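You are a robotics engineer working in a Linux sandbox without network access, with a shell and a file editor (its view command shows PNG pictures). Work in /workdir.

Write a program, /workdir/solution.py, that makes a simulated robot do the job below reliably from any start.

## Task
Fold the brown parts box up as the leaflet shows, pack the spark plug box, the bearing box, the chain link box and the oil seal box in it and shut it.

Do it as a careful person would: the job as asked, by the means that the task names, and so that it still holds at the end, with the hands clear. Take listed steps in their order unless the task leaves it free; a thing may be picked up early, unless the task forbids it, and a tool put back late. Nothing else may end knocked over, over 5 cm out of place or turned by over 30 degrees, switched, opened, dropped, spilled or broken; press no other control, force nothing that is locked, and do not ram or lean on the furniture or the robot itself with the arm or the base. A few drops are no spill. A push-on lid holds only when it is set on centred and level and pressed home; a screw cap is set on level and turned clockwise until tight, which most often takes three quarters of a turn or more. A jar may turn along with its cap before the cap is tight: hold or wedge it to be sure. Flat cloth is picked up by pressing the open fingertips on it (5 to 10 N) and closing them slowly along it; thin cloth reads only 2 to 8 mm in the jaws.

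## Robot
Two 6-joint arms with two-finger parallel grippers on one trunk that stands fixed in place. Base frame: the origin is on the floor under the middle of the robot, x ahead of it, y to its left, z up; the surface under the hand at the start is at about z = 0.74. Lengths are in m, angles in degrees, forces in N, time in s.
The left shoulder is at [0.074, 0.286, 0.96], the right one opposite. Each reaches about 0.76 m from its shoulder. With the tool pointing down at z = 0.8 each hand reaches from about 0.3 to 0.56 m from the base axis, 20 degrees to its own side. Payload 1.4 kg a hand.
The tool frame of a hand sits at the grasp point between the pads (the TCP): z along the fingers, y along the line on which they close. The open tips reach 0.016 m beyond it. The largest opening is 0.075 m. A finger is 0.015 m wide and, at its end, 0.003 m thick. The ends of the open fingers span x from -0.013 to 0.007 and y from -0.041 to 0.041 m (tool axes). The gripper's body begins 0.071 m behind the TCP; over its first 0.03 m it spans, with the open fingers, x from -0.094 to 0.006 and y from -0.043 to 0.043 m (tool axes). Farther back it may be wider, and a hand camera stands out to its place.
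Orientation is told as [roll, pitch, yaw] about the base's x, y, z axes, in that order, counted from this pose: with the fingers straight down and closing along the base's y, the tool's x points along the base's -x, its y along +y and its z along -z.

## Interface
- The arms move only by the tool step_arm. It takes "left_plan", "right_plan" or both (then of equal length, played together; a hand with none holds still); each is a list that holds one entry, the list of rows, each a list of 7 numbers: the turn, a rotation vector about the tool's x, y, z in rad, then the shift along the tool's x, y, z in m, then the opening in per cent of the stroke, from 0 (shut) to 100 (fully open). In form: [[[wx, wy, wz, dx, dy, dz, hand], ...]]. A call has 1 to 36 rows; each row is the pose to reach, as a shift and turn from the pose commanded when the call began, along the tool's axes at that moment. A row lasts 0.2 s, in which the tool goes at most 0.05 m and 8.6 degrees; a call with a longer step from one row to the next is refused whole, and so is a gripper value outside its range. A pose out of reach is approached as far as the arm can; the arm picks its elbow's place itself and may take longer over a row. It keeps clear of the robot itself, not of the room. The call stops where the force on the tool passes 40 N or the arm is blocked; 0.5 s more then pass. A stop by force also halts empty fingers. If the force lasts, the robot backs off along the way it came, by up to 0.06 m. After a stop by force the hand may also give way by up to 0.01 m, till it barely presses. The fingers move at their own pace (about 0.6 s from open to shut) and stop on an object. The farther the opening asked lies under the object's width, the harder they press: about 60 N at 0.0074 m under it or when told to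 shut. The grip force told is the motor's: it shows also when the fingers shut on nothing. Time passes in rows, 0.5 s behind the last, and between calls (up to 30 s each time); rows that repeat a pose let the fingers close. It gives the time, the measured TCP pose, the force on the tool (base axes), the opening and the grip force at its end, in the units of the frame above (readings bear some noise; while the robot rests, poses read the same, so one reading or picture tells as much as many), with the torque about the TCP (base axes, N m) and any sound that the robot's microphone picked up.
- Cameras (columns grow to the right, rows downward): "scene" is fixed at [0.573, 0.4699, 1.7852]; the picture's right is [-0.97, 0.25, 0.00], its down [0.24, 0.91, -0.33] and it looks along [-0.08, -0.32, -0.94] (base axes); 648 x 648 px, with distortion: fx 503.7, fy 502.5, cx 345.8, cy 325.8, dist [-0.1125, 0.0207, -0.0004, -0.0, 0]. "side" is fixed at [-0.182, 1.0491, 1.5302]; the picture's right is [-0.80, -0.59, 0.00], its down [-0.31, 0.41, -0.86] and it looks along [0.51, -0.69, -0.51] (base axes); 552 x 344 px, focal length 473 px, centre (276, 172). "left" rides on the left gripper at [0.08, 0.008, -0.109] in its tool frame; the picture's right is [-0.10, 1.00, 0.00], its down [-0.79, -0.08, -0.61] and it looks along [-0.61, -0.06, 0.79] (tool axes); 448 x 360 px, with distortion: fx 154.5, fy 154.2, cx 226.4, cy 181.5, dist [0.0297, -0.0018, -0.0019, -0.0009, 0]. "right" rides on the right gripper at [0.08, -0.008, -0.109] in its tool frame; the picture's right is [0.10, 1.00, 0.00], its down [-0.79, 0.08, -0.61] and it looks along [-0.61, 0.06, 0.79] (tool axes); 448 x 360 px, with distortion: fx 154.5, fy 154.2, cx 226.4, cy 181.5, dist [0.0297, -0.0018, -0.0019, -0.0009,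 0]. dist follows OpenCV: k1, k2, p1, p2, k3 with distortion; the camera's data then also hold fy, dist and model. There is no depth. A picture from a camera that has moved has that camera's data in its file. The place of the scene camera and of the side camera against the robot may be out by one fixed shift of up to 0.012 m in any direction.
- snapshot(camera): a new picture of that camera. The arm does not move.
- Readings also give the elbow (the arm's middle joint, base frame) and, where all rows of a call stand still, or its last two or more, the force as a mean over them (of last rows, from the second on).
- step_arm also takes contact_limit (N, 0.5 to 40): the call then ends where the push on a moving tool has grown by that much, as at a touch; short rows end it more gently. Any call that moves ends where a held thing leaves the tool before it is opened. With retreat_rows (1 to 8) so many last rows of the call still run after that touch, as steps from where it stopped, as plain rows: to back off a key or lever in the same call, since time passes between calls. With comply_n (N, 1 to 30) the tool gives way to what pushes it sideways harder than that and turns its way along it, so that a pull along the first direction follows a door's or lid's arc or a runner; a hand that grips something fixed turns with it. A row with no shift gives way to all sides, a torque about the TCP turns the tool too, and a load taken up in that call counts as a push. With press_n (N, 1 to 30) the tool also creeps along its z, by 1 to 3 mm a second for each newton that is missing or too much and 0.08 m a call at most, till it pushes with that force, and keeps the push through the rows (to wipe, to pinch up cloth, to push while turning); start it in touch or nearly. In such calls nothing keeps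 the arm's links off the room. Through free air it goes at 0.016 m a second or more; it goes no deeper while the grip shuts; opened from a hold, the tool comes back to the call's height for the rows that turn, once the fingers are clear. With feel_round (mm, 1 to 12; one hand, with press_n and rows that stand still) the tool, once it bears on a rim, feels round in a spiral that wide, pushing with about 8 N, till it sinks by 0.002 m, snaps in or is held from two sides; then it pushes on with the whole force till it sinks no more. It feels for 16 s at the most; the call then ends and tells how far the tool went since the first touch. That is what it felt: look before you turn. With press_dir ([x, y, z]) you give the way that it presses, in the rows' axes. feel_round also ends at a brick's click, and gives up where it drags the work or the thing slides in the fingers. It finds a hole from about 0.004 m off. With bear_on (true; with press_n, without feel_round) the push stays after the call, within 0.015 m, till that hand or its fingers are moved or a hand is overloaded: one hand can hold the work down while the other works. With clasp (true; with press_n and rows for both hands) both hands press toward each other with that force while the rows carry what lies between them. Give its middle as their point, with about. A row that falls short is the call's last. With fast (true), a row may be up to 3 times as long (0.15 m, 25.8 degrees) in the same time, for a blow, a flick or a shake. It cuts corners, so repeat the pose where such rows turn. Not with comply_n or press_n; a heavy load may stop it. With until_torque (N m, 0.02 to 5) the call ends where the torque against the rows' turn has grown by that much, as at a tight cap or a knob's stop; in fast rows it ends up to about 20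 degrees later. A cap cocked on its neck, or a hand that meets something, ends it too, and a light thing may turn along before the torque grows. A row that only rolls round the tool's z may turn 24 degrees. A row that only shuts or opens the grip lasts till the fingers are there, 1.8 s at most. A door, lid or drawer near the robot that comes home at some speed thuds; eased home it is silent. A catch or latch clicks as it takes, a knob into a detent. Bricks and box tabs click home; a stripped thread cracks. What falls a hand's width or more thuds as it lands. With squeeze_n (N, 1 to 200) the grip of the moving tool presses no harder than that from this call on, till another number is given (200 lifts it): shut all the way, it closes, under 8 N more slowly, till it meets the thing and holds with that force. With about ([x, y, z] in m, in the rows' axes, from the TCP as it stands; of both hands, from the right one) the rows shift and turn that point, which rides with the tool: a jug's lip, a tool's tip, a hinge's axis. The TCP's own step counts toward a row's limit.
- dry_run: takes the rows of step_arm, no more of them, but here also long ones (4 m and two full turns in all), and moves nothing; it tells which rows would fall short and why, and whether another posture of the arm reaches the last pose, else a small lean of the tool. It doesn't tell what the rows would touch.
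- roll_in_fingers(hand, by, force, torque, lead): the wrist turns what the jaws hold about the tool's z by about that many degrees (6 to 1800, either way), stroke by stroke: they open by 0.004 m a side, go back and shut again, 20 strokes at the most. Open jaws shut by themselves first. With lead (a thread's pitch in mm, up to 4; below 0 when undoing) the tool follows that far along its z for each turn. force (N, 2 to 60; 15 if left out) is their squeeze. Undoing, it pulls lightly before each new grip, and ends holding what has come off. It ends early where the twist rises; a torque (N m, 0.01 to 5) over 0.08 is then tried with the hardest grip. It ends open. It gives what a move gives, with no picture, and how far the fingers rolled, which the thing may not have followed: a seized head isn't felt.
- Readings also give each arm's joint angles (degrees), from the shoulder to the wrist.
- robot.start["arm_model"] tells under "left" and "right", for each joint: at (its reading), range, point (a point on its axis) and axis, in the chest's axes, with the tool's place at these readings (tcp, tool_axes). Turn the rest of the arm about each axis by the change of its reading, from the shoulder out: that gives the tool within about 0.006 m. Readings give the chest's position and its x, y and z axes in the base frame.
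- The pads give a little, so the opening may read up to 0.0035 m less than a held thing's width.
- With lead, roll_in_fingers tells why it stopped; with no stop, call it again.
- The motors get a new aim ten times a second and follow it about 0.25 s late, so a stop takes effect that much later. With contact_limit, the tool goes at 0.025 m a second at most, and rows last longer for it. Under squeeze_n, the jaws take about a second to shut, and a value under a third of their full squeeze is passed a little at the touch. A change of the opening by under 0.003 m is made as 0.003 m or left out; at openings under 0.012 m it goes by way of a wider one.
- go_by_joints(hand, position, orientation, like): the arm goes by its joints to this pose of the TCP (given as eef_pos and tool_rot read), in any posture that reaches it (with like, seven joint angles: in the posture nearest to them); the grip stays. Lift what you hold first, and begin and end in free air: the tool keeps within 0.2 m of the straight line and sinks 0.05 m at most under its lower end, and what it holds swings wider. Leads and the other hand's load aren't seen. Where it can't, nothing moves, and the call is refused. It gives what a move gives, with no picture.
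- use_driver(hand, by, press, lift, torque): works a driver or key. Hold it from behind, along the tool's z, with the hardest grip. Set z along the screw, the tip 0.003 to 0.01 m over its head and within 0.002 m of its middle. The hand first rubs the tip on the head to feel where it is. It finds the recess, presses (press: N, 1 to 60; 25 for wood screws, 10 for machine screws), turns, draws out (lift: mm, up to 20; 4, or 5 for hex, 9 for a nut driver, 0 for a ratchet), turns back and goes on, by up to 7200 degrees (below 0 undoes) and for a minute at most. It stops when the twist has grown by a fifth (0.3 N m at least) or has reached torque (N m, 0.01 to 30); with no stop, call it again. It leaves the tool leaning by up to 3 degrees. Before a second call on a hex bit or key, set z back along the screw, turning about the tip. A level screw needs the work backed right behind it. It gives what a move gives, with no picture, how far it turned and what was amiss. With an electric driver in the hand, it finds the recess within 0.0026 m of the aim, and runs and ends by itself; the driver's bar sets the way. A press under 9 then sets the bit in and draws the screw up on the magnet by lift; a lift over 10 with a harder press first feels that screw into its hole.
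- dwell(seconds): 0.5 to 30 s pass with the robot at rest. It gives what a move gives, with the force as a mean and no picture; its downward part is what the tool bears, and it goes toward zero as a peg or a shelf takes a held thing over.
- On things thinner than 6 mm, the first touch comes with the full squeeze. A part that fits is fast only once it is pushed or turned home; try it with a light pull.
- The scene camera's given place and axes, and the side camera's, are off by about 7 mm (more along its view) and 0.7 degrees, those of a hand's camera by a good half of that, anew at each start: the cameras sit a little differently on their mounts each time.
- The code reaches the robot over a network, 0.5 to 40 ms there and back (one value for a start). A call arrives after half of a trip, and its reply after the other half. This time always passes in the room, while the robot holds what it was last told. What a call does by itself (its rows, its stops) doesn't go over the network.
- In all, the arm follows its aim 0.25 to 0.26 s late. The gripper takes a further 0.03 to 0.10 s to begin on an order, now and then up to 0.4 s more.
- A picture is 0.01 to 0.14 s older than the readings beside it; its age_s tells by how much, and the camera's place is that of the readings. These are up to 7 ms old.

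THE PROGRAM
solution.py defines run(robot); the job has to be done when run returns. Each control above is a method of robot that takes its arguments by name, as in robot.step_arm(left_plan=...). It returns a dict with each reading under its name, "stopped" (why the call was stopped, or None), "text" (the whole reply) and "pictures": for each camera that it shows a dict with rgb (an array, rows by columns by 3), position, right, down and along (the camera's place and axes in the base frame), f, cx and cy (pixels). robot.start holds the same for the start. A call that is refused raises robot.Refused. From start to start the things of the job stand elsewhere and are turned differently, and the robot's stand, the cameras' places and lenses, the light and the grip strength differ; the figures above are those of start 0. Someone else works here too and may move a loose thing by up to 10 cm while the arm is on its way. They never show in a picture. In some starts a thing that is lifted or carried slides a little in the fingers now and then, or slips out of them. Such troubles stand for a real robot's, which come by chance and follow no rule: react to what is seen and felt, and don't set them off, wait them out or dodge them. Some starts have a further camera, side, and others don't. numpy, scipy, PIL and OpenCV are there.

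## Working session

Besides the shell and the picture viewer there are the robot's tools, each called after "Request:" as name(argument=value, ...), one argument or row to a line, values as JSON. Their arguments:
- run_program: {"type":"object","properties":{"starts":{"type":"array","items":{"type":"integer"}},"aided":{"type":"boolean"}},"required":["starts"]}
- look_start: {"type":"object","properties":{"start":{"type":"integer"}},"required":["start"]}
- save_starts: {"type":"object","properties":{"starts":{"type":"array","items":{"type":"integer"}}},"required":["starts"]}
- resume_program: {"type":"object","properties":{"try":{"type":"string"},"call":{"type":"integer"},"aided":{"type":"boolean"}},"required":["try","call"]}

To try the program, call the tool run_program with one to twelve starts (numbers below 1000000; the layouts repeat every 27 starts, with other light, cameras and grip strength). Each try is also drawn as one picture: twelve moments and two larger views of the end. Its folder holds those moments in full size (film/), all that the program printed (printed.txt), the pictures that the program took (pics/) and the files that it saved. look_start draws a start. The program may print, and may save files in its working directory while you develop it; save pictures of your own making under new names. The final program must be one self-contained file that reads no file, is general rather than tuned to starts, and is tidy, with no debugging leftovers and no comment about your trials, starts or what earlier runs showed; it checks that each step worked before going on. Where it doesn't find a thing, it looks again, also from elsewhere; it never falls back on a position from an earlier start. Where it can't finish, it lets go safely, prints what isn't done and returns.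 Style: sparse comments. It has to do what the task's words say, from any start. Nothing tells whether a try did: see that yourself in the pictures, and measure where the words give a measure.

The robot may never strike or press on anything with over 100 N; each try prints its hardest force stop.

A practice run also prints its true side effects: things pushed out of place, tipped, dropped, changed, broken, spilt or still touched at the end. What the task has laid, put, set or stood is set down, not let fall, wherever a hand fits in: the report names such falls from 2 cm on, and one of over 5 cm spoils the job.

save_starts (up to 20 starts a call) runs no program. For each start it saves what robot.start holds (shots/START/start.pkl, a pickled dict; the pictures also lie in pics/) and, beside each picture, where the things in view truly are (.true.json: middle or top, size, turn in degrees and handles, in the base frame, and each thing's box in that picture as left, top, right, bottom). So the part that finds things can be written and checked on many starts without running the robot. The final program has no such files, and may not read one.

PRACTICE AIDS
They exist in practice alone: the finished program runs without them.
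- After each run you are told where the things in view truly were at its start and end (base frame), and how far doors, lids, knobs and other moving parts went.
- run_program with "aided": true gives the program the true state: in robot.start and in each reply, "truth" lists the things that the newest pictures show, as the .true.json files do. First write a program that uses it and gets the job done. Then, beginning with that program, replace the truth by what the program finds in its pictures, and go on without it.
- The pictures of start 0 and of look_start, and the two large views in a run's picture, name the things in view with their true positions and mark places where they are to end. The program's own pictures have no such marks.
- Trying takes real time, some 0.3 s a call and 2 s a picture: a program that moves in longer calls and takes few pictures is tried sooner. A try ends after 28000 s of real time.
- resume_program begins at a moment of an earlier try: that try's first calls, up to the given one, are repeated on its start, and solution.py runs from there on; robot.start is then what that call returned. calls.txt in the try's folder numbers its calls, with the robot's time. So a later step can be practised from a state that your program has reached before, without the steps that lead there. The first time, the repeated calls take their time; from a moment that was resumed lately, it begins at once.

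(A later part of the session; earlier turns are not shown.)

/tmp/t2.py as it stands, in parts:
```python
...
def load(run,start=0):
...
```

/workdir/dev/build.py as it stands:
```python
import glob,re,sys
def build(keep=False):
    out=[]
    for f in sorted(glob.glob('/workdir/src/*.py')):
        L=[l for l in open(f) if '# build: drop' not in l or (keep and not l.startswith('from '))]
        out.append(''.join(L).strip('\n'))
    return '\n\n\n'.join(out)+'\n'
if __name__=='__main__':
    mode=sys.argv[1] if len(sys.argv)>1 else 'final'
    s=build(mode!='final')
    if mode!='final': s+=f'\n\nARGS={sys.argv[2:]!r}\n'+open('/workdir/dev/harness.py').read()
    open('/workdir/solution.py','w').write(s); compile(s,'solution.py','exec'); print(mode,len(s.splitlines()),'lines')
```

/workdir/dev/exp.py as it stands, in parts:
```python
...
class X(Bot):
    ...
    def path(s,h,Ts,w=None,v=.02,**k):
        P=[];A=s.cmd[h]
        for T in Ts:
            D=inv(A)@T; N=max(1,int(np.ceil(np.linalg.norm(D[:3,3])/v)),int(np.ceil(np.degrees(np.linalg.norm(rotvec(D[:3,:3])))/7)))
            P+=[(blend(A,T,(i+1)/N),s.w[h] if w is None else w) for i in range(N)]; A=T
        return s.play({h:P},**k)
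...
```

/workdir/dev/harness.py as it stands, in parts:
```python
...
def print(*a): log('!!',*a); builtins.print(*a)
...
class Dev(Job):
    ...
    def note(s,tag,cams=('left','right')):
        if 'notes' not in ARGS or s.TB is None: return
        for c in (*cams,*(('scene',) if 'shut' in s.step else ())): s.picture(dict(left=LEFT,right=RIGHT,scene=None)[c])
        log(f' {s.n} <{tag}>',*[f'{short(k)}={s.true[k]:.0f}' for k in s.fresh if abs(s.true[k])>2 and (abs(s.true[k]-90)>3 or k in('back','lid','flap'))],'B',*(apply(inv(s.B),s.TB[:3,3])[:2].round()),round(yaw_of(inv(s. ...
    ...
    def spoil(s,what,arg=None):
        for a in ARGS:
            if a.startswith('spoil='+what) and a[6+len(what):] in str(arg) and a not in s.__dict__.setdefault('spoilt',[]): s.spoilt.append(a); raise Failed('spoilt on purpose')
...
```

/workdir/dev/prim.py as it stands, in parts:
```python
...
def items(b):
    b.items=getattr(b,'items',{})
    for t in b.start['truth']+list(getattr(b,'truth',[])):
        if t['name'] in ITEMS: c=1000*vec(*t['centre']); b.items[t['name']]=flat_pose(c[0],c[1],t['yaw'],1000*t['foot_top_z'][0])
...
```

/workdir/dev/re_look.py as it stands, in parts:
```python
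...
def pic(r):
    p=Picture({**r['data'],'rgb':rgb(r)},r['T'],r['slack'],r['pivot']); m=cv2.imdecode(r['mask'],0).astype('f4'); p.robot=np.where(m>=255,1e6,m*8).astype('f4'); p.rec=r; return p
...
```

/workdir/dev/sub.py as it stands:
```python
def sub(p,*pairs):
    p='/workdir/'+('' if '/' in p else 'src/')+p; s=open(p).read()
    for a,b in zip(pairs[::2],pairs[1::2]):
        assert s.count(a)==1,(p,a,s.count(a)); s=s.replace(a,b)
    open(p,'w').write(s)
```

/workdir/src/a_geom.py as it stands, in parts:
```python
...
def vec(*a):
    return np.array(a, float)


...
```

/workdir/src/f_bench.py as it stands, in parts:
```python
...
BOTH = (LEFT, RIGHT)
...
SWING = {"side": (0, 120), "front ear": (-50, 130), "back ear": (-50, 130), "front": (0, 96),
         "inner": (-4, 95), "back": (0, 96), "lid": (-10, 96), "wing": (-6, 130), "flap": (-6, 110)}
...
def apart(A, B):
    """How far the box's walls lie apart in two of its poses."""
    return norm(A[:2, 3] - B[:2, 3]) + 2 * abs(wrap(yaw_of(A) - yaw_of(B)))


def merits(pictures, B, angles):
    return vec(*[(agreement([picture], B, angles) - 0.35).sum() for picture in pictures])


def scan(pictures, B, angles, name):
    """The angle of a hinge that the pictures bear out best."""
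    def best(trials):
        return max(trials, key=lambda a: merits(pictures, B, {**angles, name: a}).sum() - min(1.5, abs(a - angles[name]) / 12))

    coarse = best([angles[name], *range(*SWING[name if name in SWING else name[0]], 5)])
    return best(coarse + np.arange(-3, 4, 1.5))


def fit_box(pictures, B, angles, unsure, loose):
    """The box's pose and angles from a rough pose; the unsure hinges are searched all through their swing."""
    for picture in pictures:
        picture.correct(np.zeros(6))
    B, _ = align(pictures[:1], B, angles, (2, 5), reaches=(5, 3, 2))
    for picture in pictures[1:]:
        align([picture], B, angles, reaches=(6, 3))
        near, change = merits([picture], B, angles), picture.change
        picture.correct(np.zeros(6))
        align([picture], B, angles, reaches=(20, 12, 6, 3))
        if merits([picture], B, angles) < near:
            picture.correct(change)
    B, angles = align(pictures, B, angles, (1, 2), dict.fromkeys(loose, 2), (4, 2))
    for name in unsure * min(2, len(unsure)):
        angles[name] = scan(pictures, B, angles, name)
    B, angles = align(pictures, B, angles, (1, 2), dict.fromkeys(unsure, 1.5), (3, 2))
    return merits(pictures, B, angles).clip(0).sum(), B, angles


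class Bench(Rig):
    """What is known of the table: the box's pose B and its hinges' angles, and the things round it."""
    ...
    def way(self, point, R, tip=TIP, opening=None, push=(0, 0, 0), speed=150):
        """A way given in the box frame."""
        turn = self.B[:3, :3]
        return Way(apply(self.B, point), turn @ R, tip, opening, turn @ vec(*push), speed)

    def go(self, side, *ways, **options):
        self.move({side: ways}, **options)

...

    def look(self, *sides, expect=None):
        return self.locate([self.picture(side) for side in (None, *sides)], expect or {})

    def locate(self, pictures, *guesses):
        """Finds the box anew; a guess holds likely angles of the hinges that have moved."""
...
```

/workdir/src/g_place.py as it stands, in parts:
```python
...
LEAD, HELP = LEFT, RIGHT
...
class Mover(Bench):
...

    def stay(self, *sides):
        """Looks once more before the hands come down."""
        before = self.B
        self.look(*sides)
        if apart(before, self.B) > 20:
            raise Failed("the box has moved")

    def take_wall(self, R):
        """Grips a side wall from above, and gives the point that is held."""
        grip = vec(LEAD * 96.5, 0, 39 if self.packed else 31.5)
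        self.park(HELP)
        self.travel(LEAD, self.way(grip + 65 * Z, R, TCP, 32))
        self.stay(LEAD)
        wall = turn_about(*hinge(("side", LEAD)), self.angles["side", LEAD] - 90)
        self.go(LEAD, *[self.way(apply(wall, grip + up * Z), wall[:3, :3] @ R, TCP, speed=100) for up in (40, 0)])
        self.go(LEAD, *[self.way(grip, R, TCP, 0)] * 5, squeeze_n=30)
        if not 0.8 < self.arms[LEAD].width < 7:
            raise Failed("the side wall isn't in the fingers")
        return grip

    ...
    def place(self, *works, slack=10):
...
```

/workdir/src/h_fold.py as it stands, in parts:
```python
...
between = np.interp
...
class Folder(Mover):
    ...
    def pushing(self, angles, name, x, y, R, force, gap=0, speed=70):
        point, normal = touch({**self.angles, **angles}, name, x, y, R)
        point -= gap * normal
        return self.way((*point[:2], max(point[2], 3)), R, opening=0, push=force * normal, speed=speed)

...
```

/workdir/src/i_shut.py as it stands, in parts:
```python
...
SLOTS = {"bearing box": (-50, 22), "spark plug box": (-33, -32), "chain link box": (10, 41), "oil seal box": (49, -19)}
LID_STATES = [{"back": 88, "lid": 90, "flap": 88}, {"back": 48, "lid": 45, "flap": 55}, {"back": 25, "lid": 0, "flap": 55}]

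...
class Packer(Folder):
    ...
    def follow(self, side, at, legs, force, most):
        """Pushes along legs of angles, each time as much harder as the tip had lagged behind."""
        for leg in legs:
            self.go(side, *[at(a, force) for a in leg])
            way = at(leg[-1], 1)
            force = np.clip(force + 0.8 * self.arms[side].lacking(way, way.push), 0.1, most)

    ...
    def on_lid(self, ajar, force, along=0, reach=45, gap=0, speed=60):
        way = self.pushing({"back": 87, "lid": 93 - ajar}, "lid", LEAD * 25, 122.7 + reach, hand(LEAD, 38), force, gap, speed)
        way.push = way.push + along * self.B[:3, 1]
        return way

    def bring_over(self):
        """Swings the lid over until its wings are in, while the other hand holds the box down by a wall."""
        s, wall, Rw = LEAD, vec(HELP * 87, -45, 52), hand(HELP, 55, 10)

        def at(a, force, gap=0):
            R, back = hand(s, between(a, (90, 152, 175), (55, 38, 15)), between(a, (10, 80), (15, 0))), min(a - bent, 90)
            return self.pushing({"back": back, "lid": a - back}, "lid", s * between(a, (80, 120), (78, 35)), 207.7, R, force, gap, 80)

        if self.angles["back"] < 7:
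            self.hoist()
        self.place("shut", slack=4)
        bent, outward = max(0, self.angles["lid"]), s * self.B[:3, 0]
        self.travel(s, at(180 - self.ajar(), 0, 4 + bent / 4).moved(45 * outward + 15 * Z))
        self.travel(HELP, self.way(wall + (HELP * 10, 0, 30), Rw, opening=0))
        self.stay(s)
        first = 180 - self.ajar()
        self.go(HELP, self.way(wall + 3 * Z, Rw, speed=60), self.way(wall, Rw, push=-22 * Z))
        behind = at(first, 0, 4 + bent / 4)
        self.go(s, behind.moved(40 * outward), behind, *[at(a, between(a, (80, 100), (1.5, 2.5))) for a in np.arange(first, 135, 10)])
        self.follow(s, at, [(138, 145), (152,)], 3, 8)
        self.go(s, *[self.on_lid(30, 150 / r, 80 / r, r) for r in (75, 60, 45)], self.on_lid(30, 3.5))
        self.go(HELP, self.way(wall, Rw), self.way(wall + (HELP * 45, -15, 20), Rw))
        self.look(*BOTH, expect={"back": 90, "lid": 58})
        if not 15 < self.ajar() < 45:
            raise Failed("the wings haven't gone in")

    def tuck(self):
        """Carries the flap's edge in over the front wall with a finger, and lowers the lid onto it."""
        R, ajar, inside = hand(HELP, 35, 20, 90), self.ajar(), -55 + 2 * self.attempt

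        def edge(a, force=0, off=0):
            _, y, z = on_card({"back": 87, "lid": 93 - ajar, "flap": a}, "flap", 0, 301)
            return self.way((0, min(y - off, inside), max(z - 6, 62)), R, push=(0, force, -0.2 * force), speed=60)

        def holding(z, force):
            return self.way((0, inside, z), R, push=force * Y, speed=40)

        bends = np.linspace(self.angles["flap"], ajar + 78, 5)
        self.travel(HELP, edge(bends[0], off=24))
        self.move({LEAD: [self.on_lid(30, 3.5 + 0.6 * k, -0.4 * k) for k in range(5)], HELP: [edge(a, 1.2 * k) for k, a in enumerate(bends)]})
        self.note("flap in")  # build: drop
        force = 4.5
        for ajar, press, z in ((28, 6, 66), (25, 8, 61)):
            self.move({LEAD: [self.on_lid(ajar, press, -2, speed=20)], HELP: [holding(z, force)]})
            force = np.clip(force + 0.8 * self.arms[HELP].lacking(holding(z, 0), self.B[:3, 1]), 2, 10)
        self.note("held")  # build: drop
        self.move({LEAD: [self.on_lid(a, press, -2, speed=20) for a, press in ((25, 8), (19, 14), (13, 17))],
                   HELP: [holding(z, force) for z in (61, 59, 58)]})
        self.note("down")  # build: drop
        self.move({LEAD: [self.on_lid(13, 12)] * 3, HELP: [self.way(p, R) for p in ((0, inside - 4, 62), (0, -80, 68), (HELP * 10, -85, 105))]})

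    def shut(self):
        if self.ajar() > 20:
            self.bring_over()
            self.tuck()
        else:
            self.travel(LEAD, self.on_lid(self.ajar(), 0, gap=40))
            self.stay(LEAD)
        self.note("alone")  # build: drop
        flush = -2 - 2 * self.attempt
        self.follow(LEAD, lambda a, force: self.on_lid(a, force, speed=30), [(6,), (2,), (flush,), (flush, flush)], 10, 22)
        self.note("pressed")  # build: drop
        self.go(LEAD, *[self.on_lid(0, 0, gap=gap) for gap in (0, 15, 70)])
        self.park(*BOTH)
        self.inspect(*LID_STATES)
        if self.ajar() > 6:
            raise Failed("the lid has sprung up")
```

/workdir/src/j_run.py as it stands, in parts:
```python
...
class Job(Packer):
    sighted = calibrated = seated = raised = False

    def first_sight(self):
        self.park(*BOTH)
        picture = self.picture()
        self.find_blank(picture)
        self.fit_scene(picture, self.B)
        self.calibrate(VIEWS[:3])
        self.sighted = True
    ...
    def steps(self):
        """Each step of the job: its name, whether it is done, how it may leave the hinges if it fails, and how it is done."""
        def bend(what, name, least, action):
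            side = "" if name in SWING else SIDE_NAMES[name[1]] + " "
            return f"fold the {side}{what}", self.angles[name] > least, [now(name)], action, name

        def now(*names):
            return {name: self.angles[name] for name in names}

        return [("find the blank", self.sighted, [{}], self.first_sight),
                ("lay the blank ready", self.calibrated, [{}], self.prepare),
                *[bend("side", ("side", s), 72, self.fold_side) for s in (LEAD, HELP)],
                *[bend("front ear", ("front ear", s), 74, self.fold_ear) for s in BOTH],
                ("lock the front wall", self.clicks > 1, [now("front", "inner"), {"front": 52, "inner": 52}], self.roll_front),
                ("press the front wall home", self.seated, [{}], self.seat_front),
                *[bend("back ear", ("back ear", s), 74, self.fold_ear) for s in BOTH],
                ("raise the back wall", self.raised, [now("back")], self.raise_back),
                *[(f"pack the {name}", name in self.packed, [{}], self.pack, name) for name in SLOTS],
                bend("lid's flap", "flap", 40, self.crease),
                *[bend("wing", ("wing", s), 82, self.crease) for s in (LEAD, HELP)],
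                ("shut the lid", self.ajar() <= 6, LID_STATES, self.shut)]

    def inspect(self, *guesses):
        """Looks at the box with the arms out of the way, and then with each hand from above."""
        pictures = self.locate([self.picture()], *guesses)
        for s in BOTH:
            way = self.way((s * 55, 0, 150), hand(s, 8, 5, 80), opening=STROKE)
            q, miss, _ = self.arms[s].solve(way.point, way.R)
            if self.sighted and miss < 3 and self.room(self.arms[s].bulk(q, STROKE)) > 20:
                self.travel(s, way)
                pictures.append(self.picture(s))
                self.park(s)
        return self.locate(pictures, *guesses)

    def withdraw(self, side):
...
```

```bash
cd /workdir; PYTHONPATH=dev python - <<'E'
from sub import sub
sub('f_bench.py', '''def scan(pictures, B, angles, name):
    """The angle of a hinge that the pictures bear out best."""
    def best(trials):
        return max(trials, key=lambda a: merits(pictures, B, {**angles, name: a}).sum() - min(1.5, abs(a - angles[name]) / 12))

    coarse = best([angles[name], *range(*SWING[name if name in SWING else name[0]], 5)])
    return best(coarse + np.arange(-3, 4, 1.5))
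''', '''def scan(pictures, B, angles, name, tied=0):
    """The angles with one hinge as the pictures bear it out best; the back wall may be tied to turn against it."""
    def turned(a):
        return {**angles, "back": np.clip(angles["back"] - tied * (a - angles[name]), -3, 96), name: a}

    def best(trials):
        return max(trials, key=lambda a: merits(pictures, B, turned(a)).sum() - min(1.5, abs(a - angles[name]) / 12))

    coarse = best([angles[name], *range(*SWING[name if name in SWING else name[0]], 5)])
    return turned(best(coarse + np.arange(-3, 4, 1.5)))
''', '''        angles[name] = scan(pictures, B, angles, name)
''', '''        angles = scan(pictures, B, angles, name)
        if name == "lid":
            angles = scan(pictures, B, angles, name, tied=0.72)
''')
sub('i_shut.py', '''            return self.pushing({"back": back, "lid": a - back}, "lid", s * between(a, (80, 120), (78, 35)), 207.7, R, force, gap, 80)
''', '''            x, y = between(back, (60, 90), (78, 15)), min(between(back, (35, 80), (208, 240)), between(a, (135, 152), (240, 213)))
            return self.pushing({"back": back, "lid": a - back}, "lid", s * x, y, R, force, gap, 80)
''', '''self.way(wall, Rw, push=-22 * Z))''', '''self.way(wall, Rw, push=-26 * Z))''',
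'''between(a, (80, 100), (1.5, 2.5))''', '''between(a, (80, 100), (1.5, 2))''',
'''        self.go(s, *[self.on_lid(30, 150 / r, 80 / r, r) for r in (75, 60, 45)], self.on_lid(30, 3.5))
''', '''        self.look(*BOTH, expect={"back": 90, "lid": 60})
        self.go(s, *[self.on_lid(30, 150 / r, 80 / r, r) for r in (75, 60, 45)], self.on_lid(30, 3.5))
''', '''        self.follow(s, at, [(138, 145), (152,)], 3, 8)
''', '''        self.spoil("over")  # build: drop
        self.follow(s, at, [(138, 145), (152,)], 2.5, 8)
''', '''        self.note("flap in")  # build: drop
''', '''        self.spoil("tuck")  # build: drop
''', '''        flush = -2 - 2 * self.attempt
        self.follow(LEAD, lambda a, force: self.on_lid(a, force, speed=30), [(6,), (2,), (flush,), (flush, flush)], 10, 22)
''', '''        flush = 2 - 3 * self.attempt
        self.follow(LEAD, lambda a, force: self.on_lid(a, force, speed=30), [(7,), (flush,), (flush,), (flush, flush)], 9, 22)
''', '''{"back": 48, "lid": 45, "flap": 55}, {"back": 25, "lid": 0, "flap": 55}]''', '''{"back": 48, "lid": 45, "flap": 57}, {"back": 35, "lid": 10, "flap": 57}]''')
E
python dev/build.py dev spoil=over spoil=tuck ck=079_start1/ck_389
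```

```text
dev 1958 lines
```

Request:
resume_program(
  try="079_start1",
  call=389,
  aided=true,
)

```text
start 1: the program ran to its end; ended at 915 s after 153 calls; force stops 0; side effects: none; picture: runs/081_start1/film.png
truly, at the start (base frame, m): brown parts box middle [0.382, 0.021, 0.741], turned -78.0 degrees; spark plug box middle [0.407, -0.291, 0.76], turned -31.0 degrees; brown parts box inside top [0.383, 0.021, 0.743], turned -78.0 degrees; bearing box middle [0.48, -0.334, 0.758], turned -31.0 degrees; chain link box middle [0.466, -0.191, 0.758], turned -31.0 degrees; oil seal box middle [0.539, -0.235, 0.757], turned -31.0 degrees; brown parts box front wall middle [0.286, 0.001, 0.741], turned to -0.0 degrees (shut 90.0, open 0.0); brown parts box wall top middle [0.258, -0.005, 0.741], turned to -0.0 degrees (shut 90.0, open 0.0); brown parts box inner wall middle [0.231, -0.011, 0.741], turned to -0.0 degrees (shut 90.0, open 0.0); brown parts box left front ear middle [0.261, 0.12, 0.741], turned to -0.0 degrees (shut 90.0, open 0.0); brown parts box right front ear middle [0.312, -0.119, 0.741], turned to -0.0 degrees (shut 90.0, open 0.0); brown parts box left side middle [0.356, 0.14, 0.741], turned to 0.0 degrees (shut 90.0, open 0.0); order board middle [0.475, -0.264, 0.744], turned -31.0 degrees; brown parts box right side middle [0.407, -0.098, 0.741], turned to 0.0 degrees (shut 90.0, open 0.0); brown parts box back wall middle [0.477, 0.041, 0.741], turned to -0.0 degrees (shut 90.0, open 0.0); brown parts box left back ear middle [0.451, 0.161, 0.741], turned to 0.0 degrees (shut 90.0, open 0.0)
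truly, at the end (base frame, m): brown parts box middle [0.359, -0.008, 0.741], turned -77.0 degrees; spark plug box middle [0.322, 0.018, 0.754], turned 13.0 degrees; brown parts box inside top [0.36, -0.007, 0.743], turned -77.0 degrees; bearing box middle [0.369, 0.042, 0.752], turned 103.0 degrees; chain link box middle [0.392, -0.011, 0.752], turned 0.0 degrees; oil seal box middle [0.352, -0.059, 0.751], turned 14.0 degrees; order board middle [0.475, -0.264, 0.744], turned -31.0 degrees; brown parts box right side middle [0.38, -0.101, 0.767], turned to 91.3 degrees (shut 90.0, open 0.0); brown parts box left side middle [0.337, 0.086, 0.767], turned to 90.3 degrees (shut 90.0, open 0.0); brown parts box wall top middle [0.292, -0.023, 0.793], turned to 88.2 degrees (shut 90.0, open 0.0); brown parts box left lid wing middle [0.477, 0.113, 0.819], turned to 94.6 degrees (shut 90.0, open 0.0); brown parts box front wall middle [0.289, -0.024, 0.767], turned to 89.4 degrees (shut 90.0, open 0.0); brown parts box inner wall middle [0.296, -0.022, 0.768], turned to 90.9 degrees (shut 90.0, open 0.0); brown parts box left back ear middle [0.409, 0.074, 0.767], turned to 92.0 degrees (shut 90.0, open 0.0); brown parts box right back ear middle [0.44, -0.058, 0.766], turned to 90.1 degrees (shut 90.0, open 0.0); brown parts box right lid wing middle [0.518, -0.063, 0.819], turned to 95.3 degrees (shut 90.0, open 0.0)
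truly, parts that move: brown parts box front wall turns from 90 (shut) to 0 (open) degrees: -0 at the start, -0 to 89.4 on the way, 89.4 at the end; brown parts box wall top turns from 90 (shut) to 0 (open) degrees: -0 at the start, -0 to 88.3 on the way, 88.2 at the end; brown parts box inner wall turns from 90 (shut) to 0 (open) degrees: -0 at the start, -0 to 90.9 on the way, 90.9 at the end; brown parts box left front ear turns from 90 (shut) to 0 (open) degrees: -0 at the start, -0 to 89.6 on the way, 89.6 at the end; brown parts box right front ear turns from 90 (shut) to 0 (open) degrees: -0 at the start, -0 to -0 on the way, -0 at the end; brown parts box left side turns from 90 (shut) to 0 (open) degrees: 0 at the start, 0 to 90.3 on the way, 90.3 at the end; brown parts box right side turns from 90 (shut) to 0 (open) degrees: 0 at the start, 0 to 91.5 on the way, 91.3 at the end; brown parts box back wall turns from 90 (shut) to 0 (open) degrees: -0 at the start, -0.1 to 90.5 on the way, 9.1 at the end
shut the lid: spoilt on purpose
shut the lid: spoilt on purpose
shut the lid: the wings haven't gone in
shut the lid: the wings haven't gone in
```

```bash
cd /workdir; dev/lc 081_start1 405 600 220 | sed -E 's/ (Lbe|Rbe|front|inner|Ls|Rs|Lfe|Rfe|top)=[-0-9/]+//g'; cat dev/re_look.py
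```

```text
 406 shift box(344,-17,-71) err(4,2,-0.5) back=13/13 flap=53 Lw=95/95 Rw=99
 410 stay box(344,-17,-71) err(5,1,-0.3) back=13/13 flap=52/57 Lw=96/95 Rw=99
!! shut the lid: spoilt on purpose
 421 inspect box(354,-25,-77) err(5,1,-0.0) back=44 lid=19 flap=21 Lw=96/94 Rw=99/95
 427 inspect box(354,-26,-77) err(5,1,-0.1) back=41/42 lid=22/22 flap=63/57 Lw=96/94 Rw=99/95
427 t=697 cpu=17 SHUT THE LID
 place [352. -8. -72.] 0.8s
 430 stay box(354,-25,-77) err(5,2,-0.5) back=41/42 lid=22/22 flap=63/57 Lw=96/94 Rw=99
 436 shift box(350,-10,-73) err(5,1,-0.9) back=41/42 lid=22/21 flap=63 Lw=96/94 Rw=98
 440 stay box(349,-10,-72) err(4,1,-0.3) back=41 lid=22/21 flap=63/57 Lw=96/94 Rw=98/95
 447 bring_over box(348,-11,-72) err(5,-0,-0.3) back=91/90 lid=59/61 flap=61/57 Lw=96/94 Rw=98/95
 452 bring_over box(348,-11,-72) err(5,0,-0.0) back=91/90 lid=57/58 flap=60/57 Lw=96/94 Rw=97/95
!! shut the lid: spoilt on purpose
 463 inspect box(314,-35,-60) err(5,-0,-0.5) back=43 lid=40 flap=49/57 Lw=96/94 Rw=97/95
 469 inspect box(315,-35,-59) err(5,-0,-0.5) back=46/49 lid=35/31 flap=57/57 Lw=96/94 Rw=98/95
469 t=779 cpu=37 SHUT THE LID
 place [352. -8. -72.] 0.7s
 472 stay box(315,-34,-60) err(5,1,-0.6) back=45/49 lid=37/31 flap=57/57 Lw=97/94 Rw=97
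 478 shift box(350,-6,-72) err(3,1,-0.8) back=45/15 lid=37/36 flap=57 Lw=97/95 Rw=97
 482 stay box(350,-8,-71) err(5,0,-0.4) back=45 lid=37/36 flap=57/57 Lw=97/95 Rw=97
 489 bring_over box(349,-8,-72) err(5,-0,-0.7) back=-1/15 lid=52/36 flap=57 Lw=97/95 Rw=97
 494 bring_over box(350,-6,-72) err(4,0,-1.2) back=12/15 lid=39/36 flap=57 Lw=97/95 Rw=97
!! shut the lid: the wings haven't gone in
 503 inspect box(350,-8,-72) err(5,0,-0.7) back=10 lid=40 flap=57/57 Lw=97/95 Rw=97
 509 inspect box(350,-8,-71) err(5,0,-0.2) back=28/15 lid=18/36 flap=70 Lw=96/95 Rw=97/95
509 t=847 cpu=53 SHUT THE LID
 513 stay box(350,-8,-71) err(5,0,-0.3) back=27/15 lid=19/36 flap=69/57 Lw=96/95 Rw=97
 520 bring_over box(354,-14,-75) err(6,-5,2.0) back=46 lid=93/64 flap=70/94 Lw=96/96 Rw=97/95
 525 bring_over box(360,-10,-77) err(2,1,0.1) back=17/-0 lid=78/97 flap=70/111 Lw=96/95 Rw=97/95
!! shut the lid: the wings haven't gone in
 534 inspect box(361,-12,-77) err(5,1,-0.4) back=11 lid=45 flap=28 Lw=96/95 Rw=97/95
 540 inspect box(361,-12,-78) err(5,1,-0.6) back=4/9 lid=53/49 flap=66/65 Lw=96/95 Rw=98/95
END 542 t=915 undone ['shut the lid']
"""re_look.py RUN n : replays the look that ended at call n, and draws the edges"""
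import sys; sys.path[:0]=['/workdir/dev','/workdir/src']
from show import *
from j_run import *
def pic(r):
    p=Picture({**r['data'],'rgb':rgb(r)},r['T'],r['slack'],r['pivot']); m=cv2.imdecode(r['mask'],0).astype('f4'); p.robot=np.where(m>=255,1e6,m*8).astype('f4'); p.rec=r; return p
def group(R,n):
    last=[r for r in R if r['n']==n][-1]; return [r for r in R if r.get('fitA') is not None and n-12<r['n']<=n and r['fitA']==last['fitA']]
def draw(p,B,A,k=2):
    i=rgb(p.rec)[...,::-1]; i=(255*(i/max(np.percentile(i,99),60)).clip(0,1)**.75).astype('u1'); e=Edges(p,frames_of(B,A)); c=e.find(2); px=p.project(e.points)
    if p.rec['side'] is None:
        o=p.project(apply(B,(0,30,20)))-(112,90); k=4; i=cv2.getRectSubPix(i,(224,180),tuple(map(float,o+(111.5,89.5)))); px=px-o
    i=cv2.resize(i,None,fx=k,fy=k,interpolation=cv2.INTER_CUBIC)
    for q,v in zip(px,c): cv2.circle(i,tuple(int(x) for x in (q+.5)*k),2,(0,255,0) if v>.35 else (0,0,255),-1)
    return i
if __name__=='__main__':
    G=group(load(sys.argv[1]),int(sys.argv[2])); P=[pic(r) for r in G]; r=G[-1]
    b=Bench.__new__(Bench); b.B=r['B']; b.angles=dict(r['angles']); b.fixed=set()
    b.locate(P,r['expect']); print({k:round(v) for k,v in b.angles.items() if abs(v)>2},merits(P,b.B,b.angles))
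    ims=[draw(p,b.B,b.angles) for p in P]
    for k in r['expect'] or ():
        print(k); a=range(*SWING[k if k in SWING else k[0]],5); print(vec(*a).astype(int)); print(np.array([merits(P,b.B,{**b.angles,k:x}) for x in a]).T.round().astype(int))
    A={**b.angles,**(r['expect'] or {})}; ims+=[draw(p,b.B,A) for p in P]; sheet(ims,len(P))
```

```bash
cd /workdir; cat > /tmp/lid.py <<'E'
import sys; sys.path[:0]=['/workdir/dev','/workdir/src']
from re_look import *
import time
R=load(sys.argv[1])
for n in map(int,sys.argv[2:]):
    G=[r for r in R if r.get('fitA') is not None and n-12<r['n']<=n and r['fitA']==[r for r in R if r['n']==n][-1]['fitA']]; P=[pic(r) for r in G]; r=G[-1]
    b=Bench.__new__(Bench); b.fixed={"front", "inner", *itertools.product(("side", "front ear"), BOTH)}
    tr={k:r['true'][k] for k in('back','lid','flap')}; o=[]
    for g in LID_STATES+[{k:r['angles'][k] for k in tr},tr]:
        A={**r['angles'],**g}; t=time.time(); m,B,A=fit_box(P,r['B'],A,list(g),[k for k,a in A.items() if a and k not in b.fixed]); o.append(f"{m:.0f}:{A['back']:.0f}/{A['lid']:.0f}/{A['flap']:.0f}")
    print(n,len(P),'true',vec(*tr.values()),*o,f'{time.time()-t:.1f}s')
E
python /tmp/lid.py 081_start1 427 469 509 540 440 482 513
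```

```text
Traceback (most recent call last):
  File "/tmp/lid.py", line 6, in <module>
    G=[r for r in R if r.get('fitA') is not None and n-12<r['n']<=n and r['fitA']==[r for r in R if r['n']==n][-1]['fitA']]; P=[pic(r) for r in G]; r=G[-1]
                                                                                   ~~~~~~~~~~~~~~~~~~~~~~~~~~~^^^^
IndexError: list index out of range
```

```bash
cd /workdir; sed -i "s/\[r for r in R if r\['n'\]==n\]/[r for r in R if r['n']<=n]/" /tmp/lid.py; python /tmp/lid.py 081_start1 427 469 509 540 440 482 513
```

```text
427 3 true [42.3 21.6 56.7] 235:96/88/88 356:42/20/22 361:41/22/63 352:41/22/21 357:40/23/62 2.1s
469 3 true [48.7 31.3 57.2] 295:44/34/6 347:46/35/57 344:46/36/54 339:43/39/49 343:46/35/58 2.3s
509 3 true [14.8 35.5 56.9] 229:93/85/85 385:13/37/57 385:28/18/70 388:12/37/61 397:14/36/60 2.0s
540 3 true [ 9.1 48.6 64.7] 268:94/88/88 380:4/55/60 392:4/53/66 392:8/48/69 394:9/48/65 2.1s
440 2 true [42.1 21.4 56.7] 120:94/87/88 175:38/29/46 197:44/17/23 205:40/23/18 198:40/23/57 1.2s
482 2 true [14.8 35.5 56.9] 112:90/88/86 225:11/40/57 194:28/19/58 226:14/37/53 219:15/35/54 1.2s
513 2 true [14.8 35.5 56.9] 111:92/87/88 205:11/40/30 180:28/19/57 171:24/22/37 201:14/37/54 1.2s
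```

```bash
cd /workdir; PYTHONPATH=dev python - <<'E'
from sub import sub
sub('j_run.py', 'sighted = calibrated = seated = raised = False', 'sighted = calibrated = seated = raised = creased = False',
 'f"fold the {side}{what}", self.angles[name] > least,', 'f"fold the {side}{what}", self.creased or self.angles[name] > least,',
 '''        return self.locate(pictures, *guesses)
''', '''        return self.locate(pictures, self.now(*guesses[0]), *guesses)
''', '''        def now(*names):
            return {name: self.angles[name] for name in names}

''', '', '[now(name)]', '[self.now(name)]', '[now("front", "inner"),', '[self.now("front", "inner"),', '[now("back")]', '[self.now("back")]')
sub('f_bench.py', '''    def look(self, *sides''', '''    def now(self, *names):
        return {name: self.angles[name] for name in names}

    def look(self, *sides''')
sub('g_place.py', '''    def stay(self, *sides):''', '''    def stay(self, *sides, expect=None):''', '''        self.look(*sides)
        if apart(before''', '''        self.look(*sides, expect=expect)
        if apart(before''', '''grip = vec(LEAD * 96.5, 0, 39 if self.packed else 31.5)''', '''grip = vec(LEAD * 96.5, -35 if self.angles["lid"] > 15 else 0, 39 if self.packed else 31.5)''')
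sub('i_shut.py', '''LID_STATES = [{"back": 88, "lid": 90, "flap": 88}, {"back": 48, "lid": 45, "flap": 57}, {"back": 35, "lid": 10, "flap": 57}]''',
'''LID_STATES = [{"back": 88, "lid": 93, "flap": 86}] + [{"back": back, "lid": lid, "flap": 57} for back, lid in ((48, 40), (35, 8), (12, 38))]''',
'''        self.place("shut", slack=4)
        bent, outward = max(0, self.angles["lid"]), s * self.B[:3, 0]
''', '''        self.place("shut", slack=4 + 20 * self.attempt)
        self.look(s, expect=self.now("back", "lid") if self.attempt else None)
        bent, outward = max(0, self.angles["lid"]), s * self.B[:3, 0]
''', '''            x, y = between(back, (60, 90), (78, 15)), min(between(back, (35, 80), (208, 240)), between(a, (135, 152), (240, 213)))
''', '''            # A lid that has been bent before would curl up if it were pushed near its end.
            y = between(a, (35, 80, 135, 152), (180, 180, 180, 213) if bent > 15 else (208, 240, 240, 213))
''', '''"lid", s * x, y, R, force, gap, 80)''', '''"lid", s * between(back, (60, 90), (78, 15)), y, R, force, gap, 80)''',
'''    def shut(self):
''', '''    def shut(self):
        self.creased = True
''')
E
sed -n '/def bring_over/,/def tuck/p' src/i_shut.py; python dev/build.py dev spoil=tuck ck=079_start1/ck_389
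```

```text
    def bring_over(self):
        """Swings the lid over until its wings are in, while the other hand holds the box down by a wall."""
        s, wall, Rw = LEAD, vec(HELP * 87, -45, 52), hand(HELP, 55, 10)

        def at(a, force, gap=0):
            R, back = hand(s, between(a, (90, 152, 175), (55, 38, 15)), between(a, (10, 80), (15, 0))), min(a - bent, 90)
            # A lid that has been bent before would curl up if it were pushed near its end.
            y = between(a, (35, 80, 135, 152), (180, 180, 180, 213) if bent > 15 else (208, 240, 240, 213))
            return self.pushing({"back": back, "lid": a - back}, "lid", s * between(back, (60, 90), (78, 15)), y, R, force, gap, 80)

        if self.angles["back"] < 7:
            self.hoist()
        self.place("shut", slack=4 + 20 * self.attempt)
        self.look(s, expect=self.now("back", "lid") if self.attempt else None)
        bent, outward = max(0, self.angles["lid"]), s * self.B[:3, 0]
        self.travel(s, at(180 - self.ajar(), 0, 4 + bent / 4).moved(45 * outward + 15 * Z))
        self.travel(HELP, self.way(wall + (HELP * 10, 0, 30), Rw, opening=0))
        self.stay(s)
        first = 180 - self.ajar()
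        self.go(HELP, self.way(wall + 3 * Z, Rw, speed=60), self.way(wall, Rw, push=-26 * Z))
        behind = at(first, 0, 4 + bent / 4)
        self.go(s, behind.moved(40 * outward), behind, *[at(a, between(a, (80, 100), (1.5, 2))) for a in np.arange(first, 135, 10)])
        self.spoil("over")  # build: drop
        self.follow(s, at, [(138, 145), (152,)], 2.5, 8)
        self.look(*BOTH, expect={"back": 90, "lid": 60})
        self.go(s, *[self.on_lid(30, 150 / r, 80 / r, r) for r in (75, 60, 45)], self.on_lid(30, 3.5))
        self.go(HELP, self.way(wall, Rw), self.way(wall + (HELP * 45, -15, 20), Rw))
        self.look(*BOTH, expect={"back": 90, "lid": 58})
        if not 15 < self.ajar() < 45:
            raise Failed("the wings haven't gone in")

    def tuck(self):
dev 1961 lines
```

Request:
resume_program(
  try="079_start1",
  call=389,
  aided=true,
)

```text
start 1: the program ran to its end; ended at 818 s after 92 calls; force stops 0; side effects: none; picture: runs/082_start1/film.png
truly, at the start (base frame, m): brown parts box middle [0.382, 0.021, 0.741], turned -78.0 degrees; spark plug box middle [0.407, -0.291, 0.76], turned -31.0 degrees; brown parts box inside top [0.383, 0.021, 0.743], turned -78.0 degrees; bearing box middle [0.48, -0.334, 0.758], turned -31.0 degrees; chain link box middle [0.466, -0.191, 0.758], turned -31.0 degrees; oil seal box middle [0.539, -0.235, 0.757], turned -31.0 degrees; brown parts box front wall middle [0.286, 0.001, 0.741], turned to -0.0 degrees (shut 90.0, open 0.0); brown parts box wall top middle [0.258, -0.005, 0.741], turned to -0.0 degrees (shut 90.0, open 0.0); brown parts box inner wall middle [0.231, -0.011, 0.741], turned to -0.0 degrees (shut 90.0, open 0.0); brown parts box left front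 ear middle [0.261, 0.12, 0.741], turned to -0.0 degrees (shut 90.0, open 0.0); brown parts box right front ear middle [0.312, -0.119, 0.741], turned to -0.0 degrees (shut 90.0, open 0.0); brown parts box left side middle [0.356, 0.14, 0.741], turned to 0.0 degrees (shut 90.0, open 0.0); order board middle [0.475, -0.264, 0.744], turned -31.0 degrees; brown parts box right side middle [0.407, -0.098, 0.741], turned to 0.0 degrees (shut 90.0, open 0.0); brown parts box back wall middle [0.477, 0.041, 0.741], turned to -0.0 degrees (shut 90.0, open 0.0); brown parts box left back ear middle [0.451, 0.161, 0.741], turned to 0.0 degrees (shut 90.0, open 0.0)
truly, at the end (base frame, m): brown parts box middle [0.317, -0.035, 0.741], turned -67.0 degrees; bearing box middle [0.319, 0.016, 0.752], turned 113.0 degrees; brown parts box right side middle [0.355, -0.123, 0.767], turned to 91.5 degrees (shut 90.0, open 0.0); brown parts box wall top middle [0.254, -0.061, 0.793], turned to 88.2 degrees (shut 90.0, open 0.0); order board middle [0.475, -0.264, 0.744], turned -31.0 degrees; brown parts box front wall middle [0.251, -0.063, 0.767], turned to 89.4 degrees (shut 90.0, open 0.0); brown parts box inner wall middle [0.257, -0.06, 0.768], turned to 91.0 degrees (shut 90.0, open 0.0); brown parts box lid flap middle [0.262, -0.058, 0.765], turned to 84.7 degrees (shut 90.0, open 0.0); brown parts box left side middle [0.279, 0.054, 0.767], turned to 89.9 degrees (shut 90.0, open 0.0); brown parts box left lid wing middle [0.286, 0.051, 0.77], turned to 94.5 degrees (shut 90.0, open 0.0); brown parts box lid middle [0.323, -0.032, 0.789], turned to 95.0 degrees (shut 90.0, open 0.0); brown parts box left back ear middle [0.353, 0.055, 0.767], turned to 89.9 degrees (shut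 90.0, open 0.0); brown parts box back wall middle [0.384, -0.006, 0.767], turned to 87.8 degrees (shut 90.0, open 0.0); parts box leaflet middle [0.633, 0.433, 0.873], turned -86.0 degrees
truly, parts that move: brown parts box front wall turns from 90 (shut) to 0 (open) degrees: -0 at the start, -0 to 89.5 on the way, 89.4 at the end; brown parts box wall top turns from 90 (shut) to 0 (open) degrees: -0 at the start, -0 to 88.3 on the way, 88.2 at the end; brown parts box inner wall turns from 90 (shut) to 0 (open) degrees: -0 at the start, -0 to 91 on the way, 91 at the end; brown parts box left front ear turns from 90 (shut) to 0 (open) degrees: -0 at the start, -0 to 89.6 on the way, 89.6 at the end; brown parts box right front ear turns from 90 (shut) to 0 (open) degrees: -0 at the start, -0 to -0 on the way, -0 at the end; brown parts box left side turns from 90 (shut) to 0 (open) degrees: 0 at the start, 0 to 90.2 on the way, 89.9 at the end; brown parts box right side turns from 90 (shut) to 0 (open) degrees: 0 at the start, 0 to 91.5 on the way, 91.5 at the end; brown parts box back wall turns from 90 (shut) to 0 (open) degrees: -0 at the start, -0 to 90.5 on the way, 87.8 at the end
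shut the lid: spoilt on purpose
```

```bash
cd /workdir; dev/ls_ 405 | cut -c1-110; python dev/build.py dev
```

```text
== 082_start1
 406 shift box(345,-17,-71) err(4,1,-0.5) back=13/13 flap=53
 408 bring_over box(344,-18,-71) err(5,0,-0.3) back=12/13 flap=53
 412 stay box(344,-17,-71) err(5,0,-0.4) back=12/13 flap=53/57
 419 bring_over box(357,-24,-79) err(6,1,-0.0) back=90/90 lid=63/63 flap=53/57
 424 bring_over box(357,-23,-79) err(6,2,-0.3) back=90/90 lid=59/59 flap=54/57
!! shut the lid: spoilt on purpose
 435 inspect box(323,-41,-68) err(5,1,-0.4) back=45 lid=39 flap=55/55
 441 inspect box(322,-41,-68) err(5,0,-0.4) back=46/49 lid=37/34 flap=56/55
441 t=721 cpu=34 SHUT THE LID
 443 bring_over box(322,-40,-68) err(5,1,-0.4) back=45 lid=39 flap=56
 447 stay box(322,-40,-68) err(5,1,-0.4) back=45 lid=39/34 flap=55/55
 454 bring_over box(322,-42,-68) err(6,-0,-0.3) back=90/90 lid=61/62 flap=56/55
 459 bring_over box(322,-42,-68) err(5,-0,-0.2) back=90/90 lid=58/58 flap=56/55
 473 inspect box(319,-39,-67) err(5,0,-0.4) back=88 lid=96/95 flap=41/85
 479 inspect box(319,-40,-67) err(5,-0,-0.5) back=87/88 lid=96/95 flap=53/85
END 481 t=818 undone []
dev 1961 lines
```

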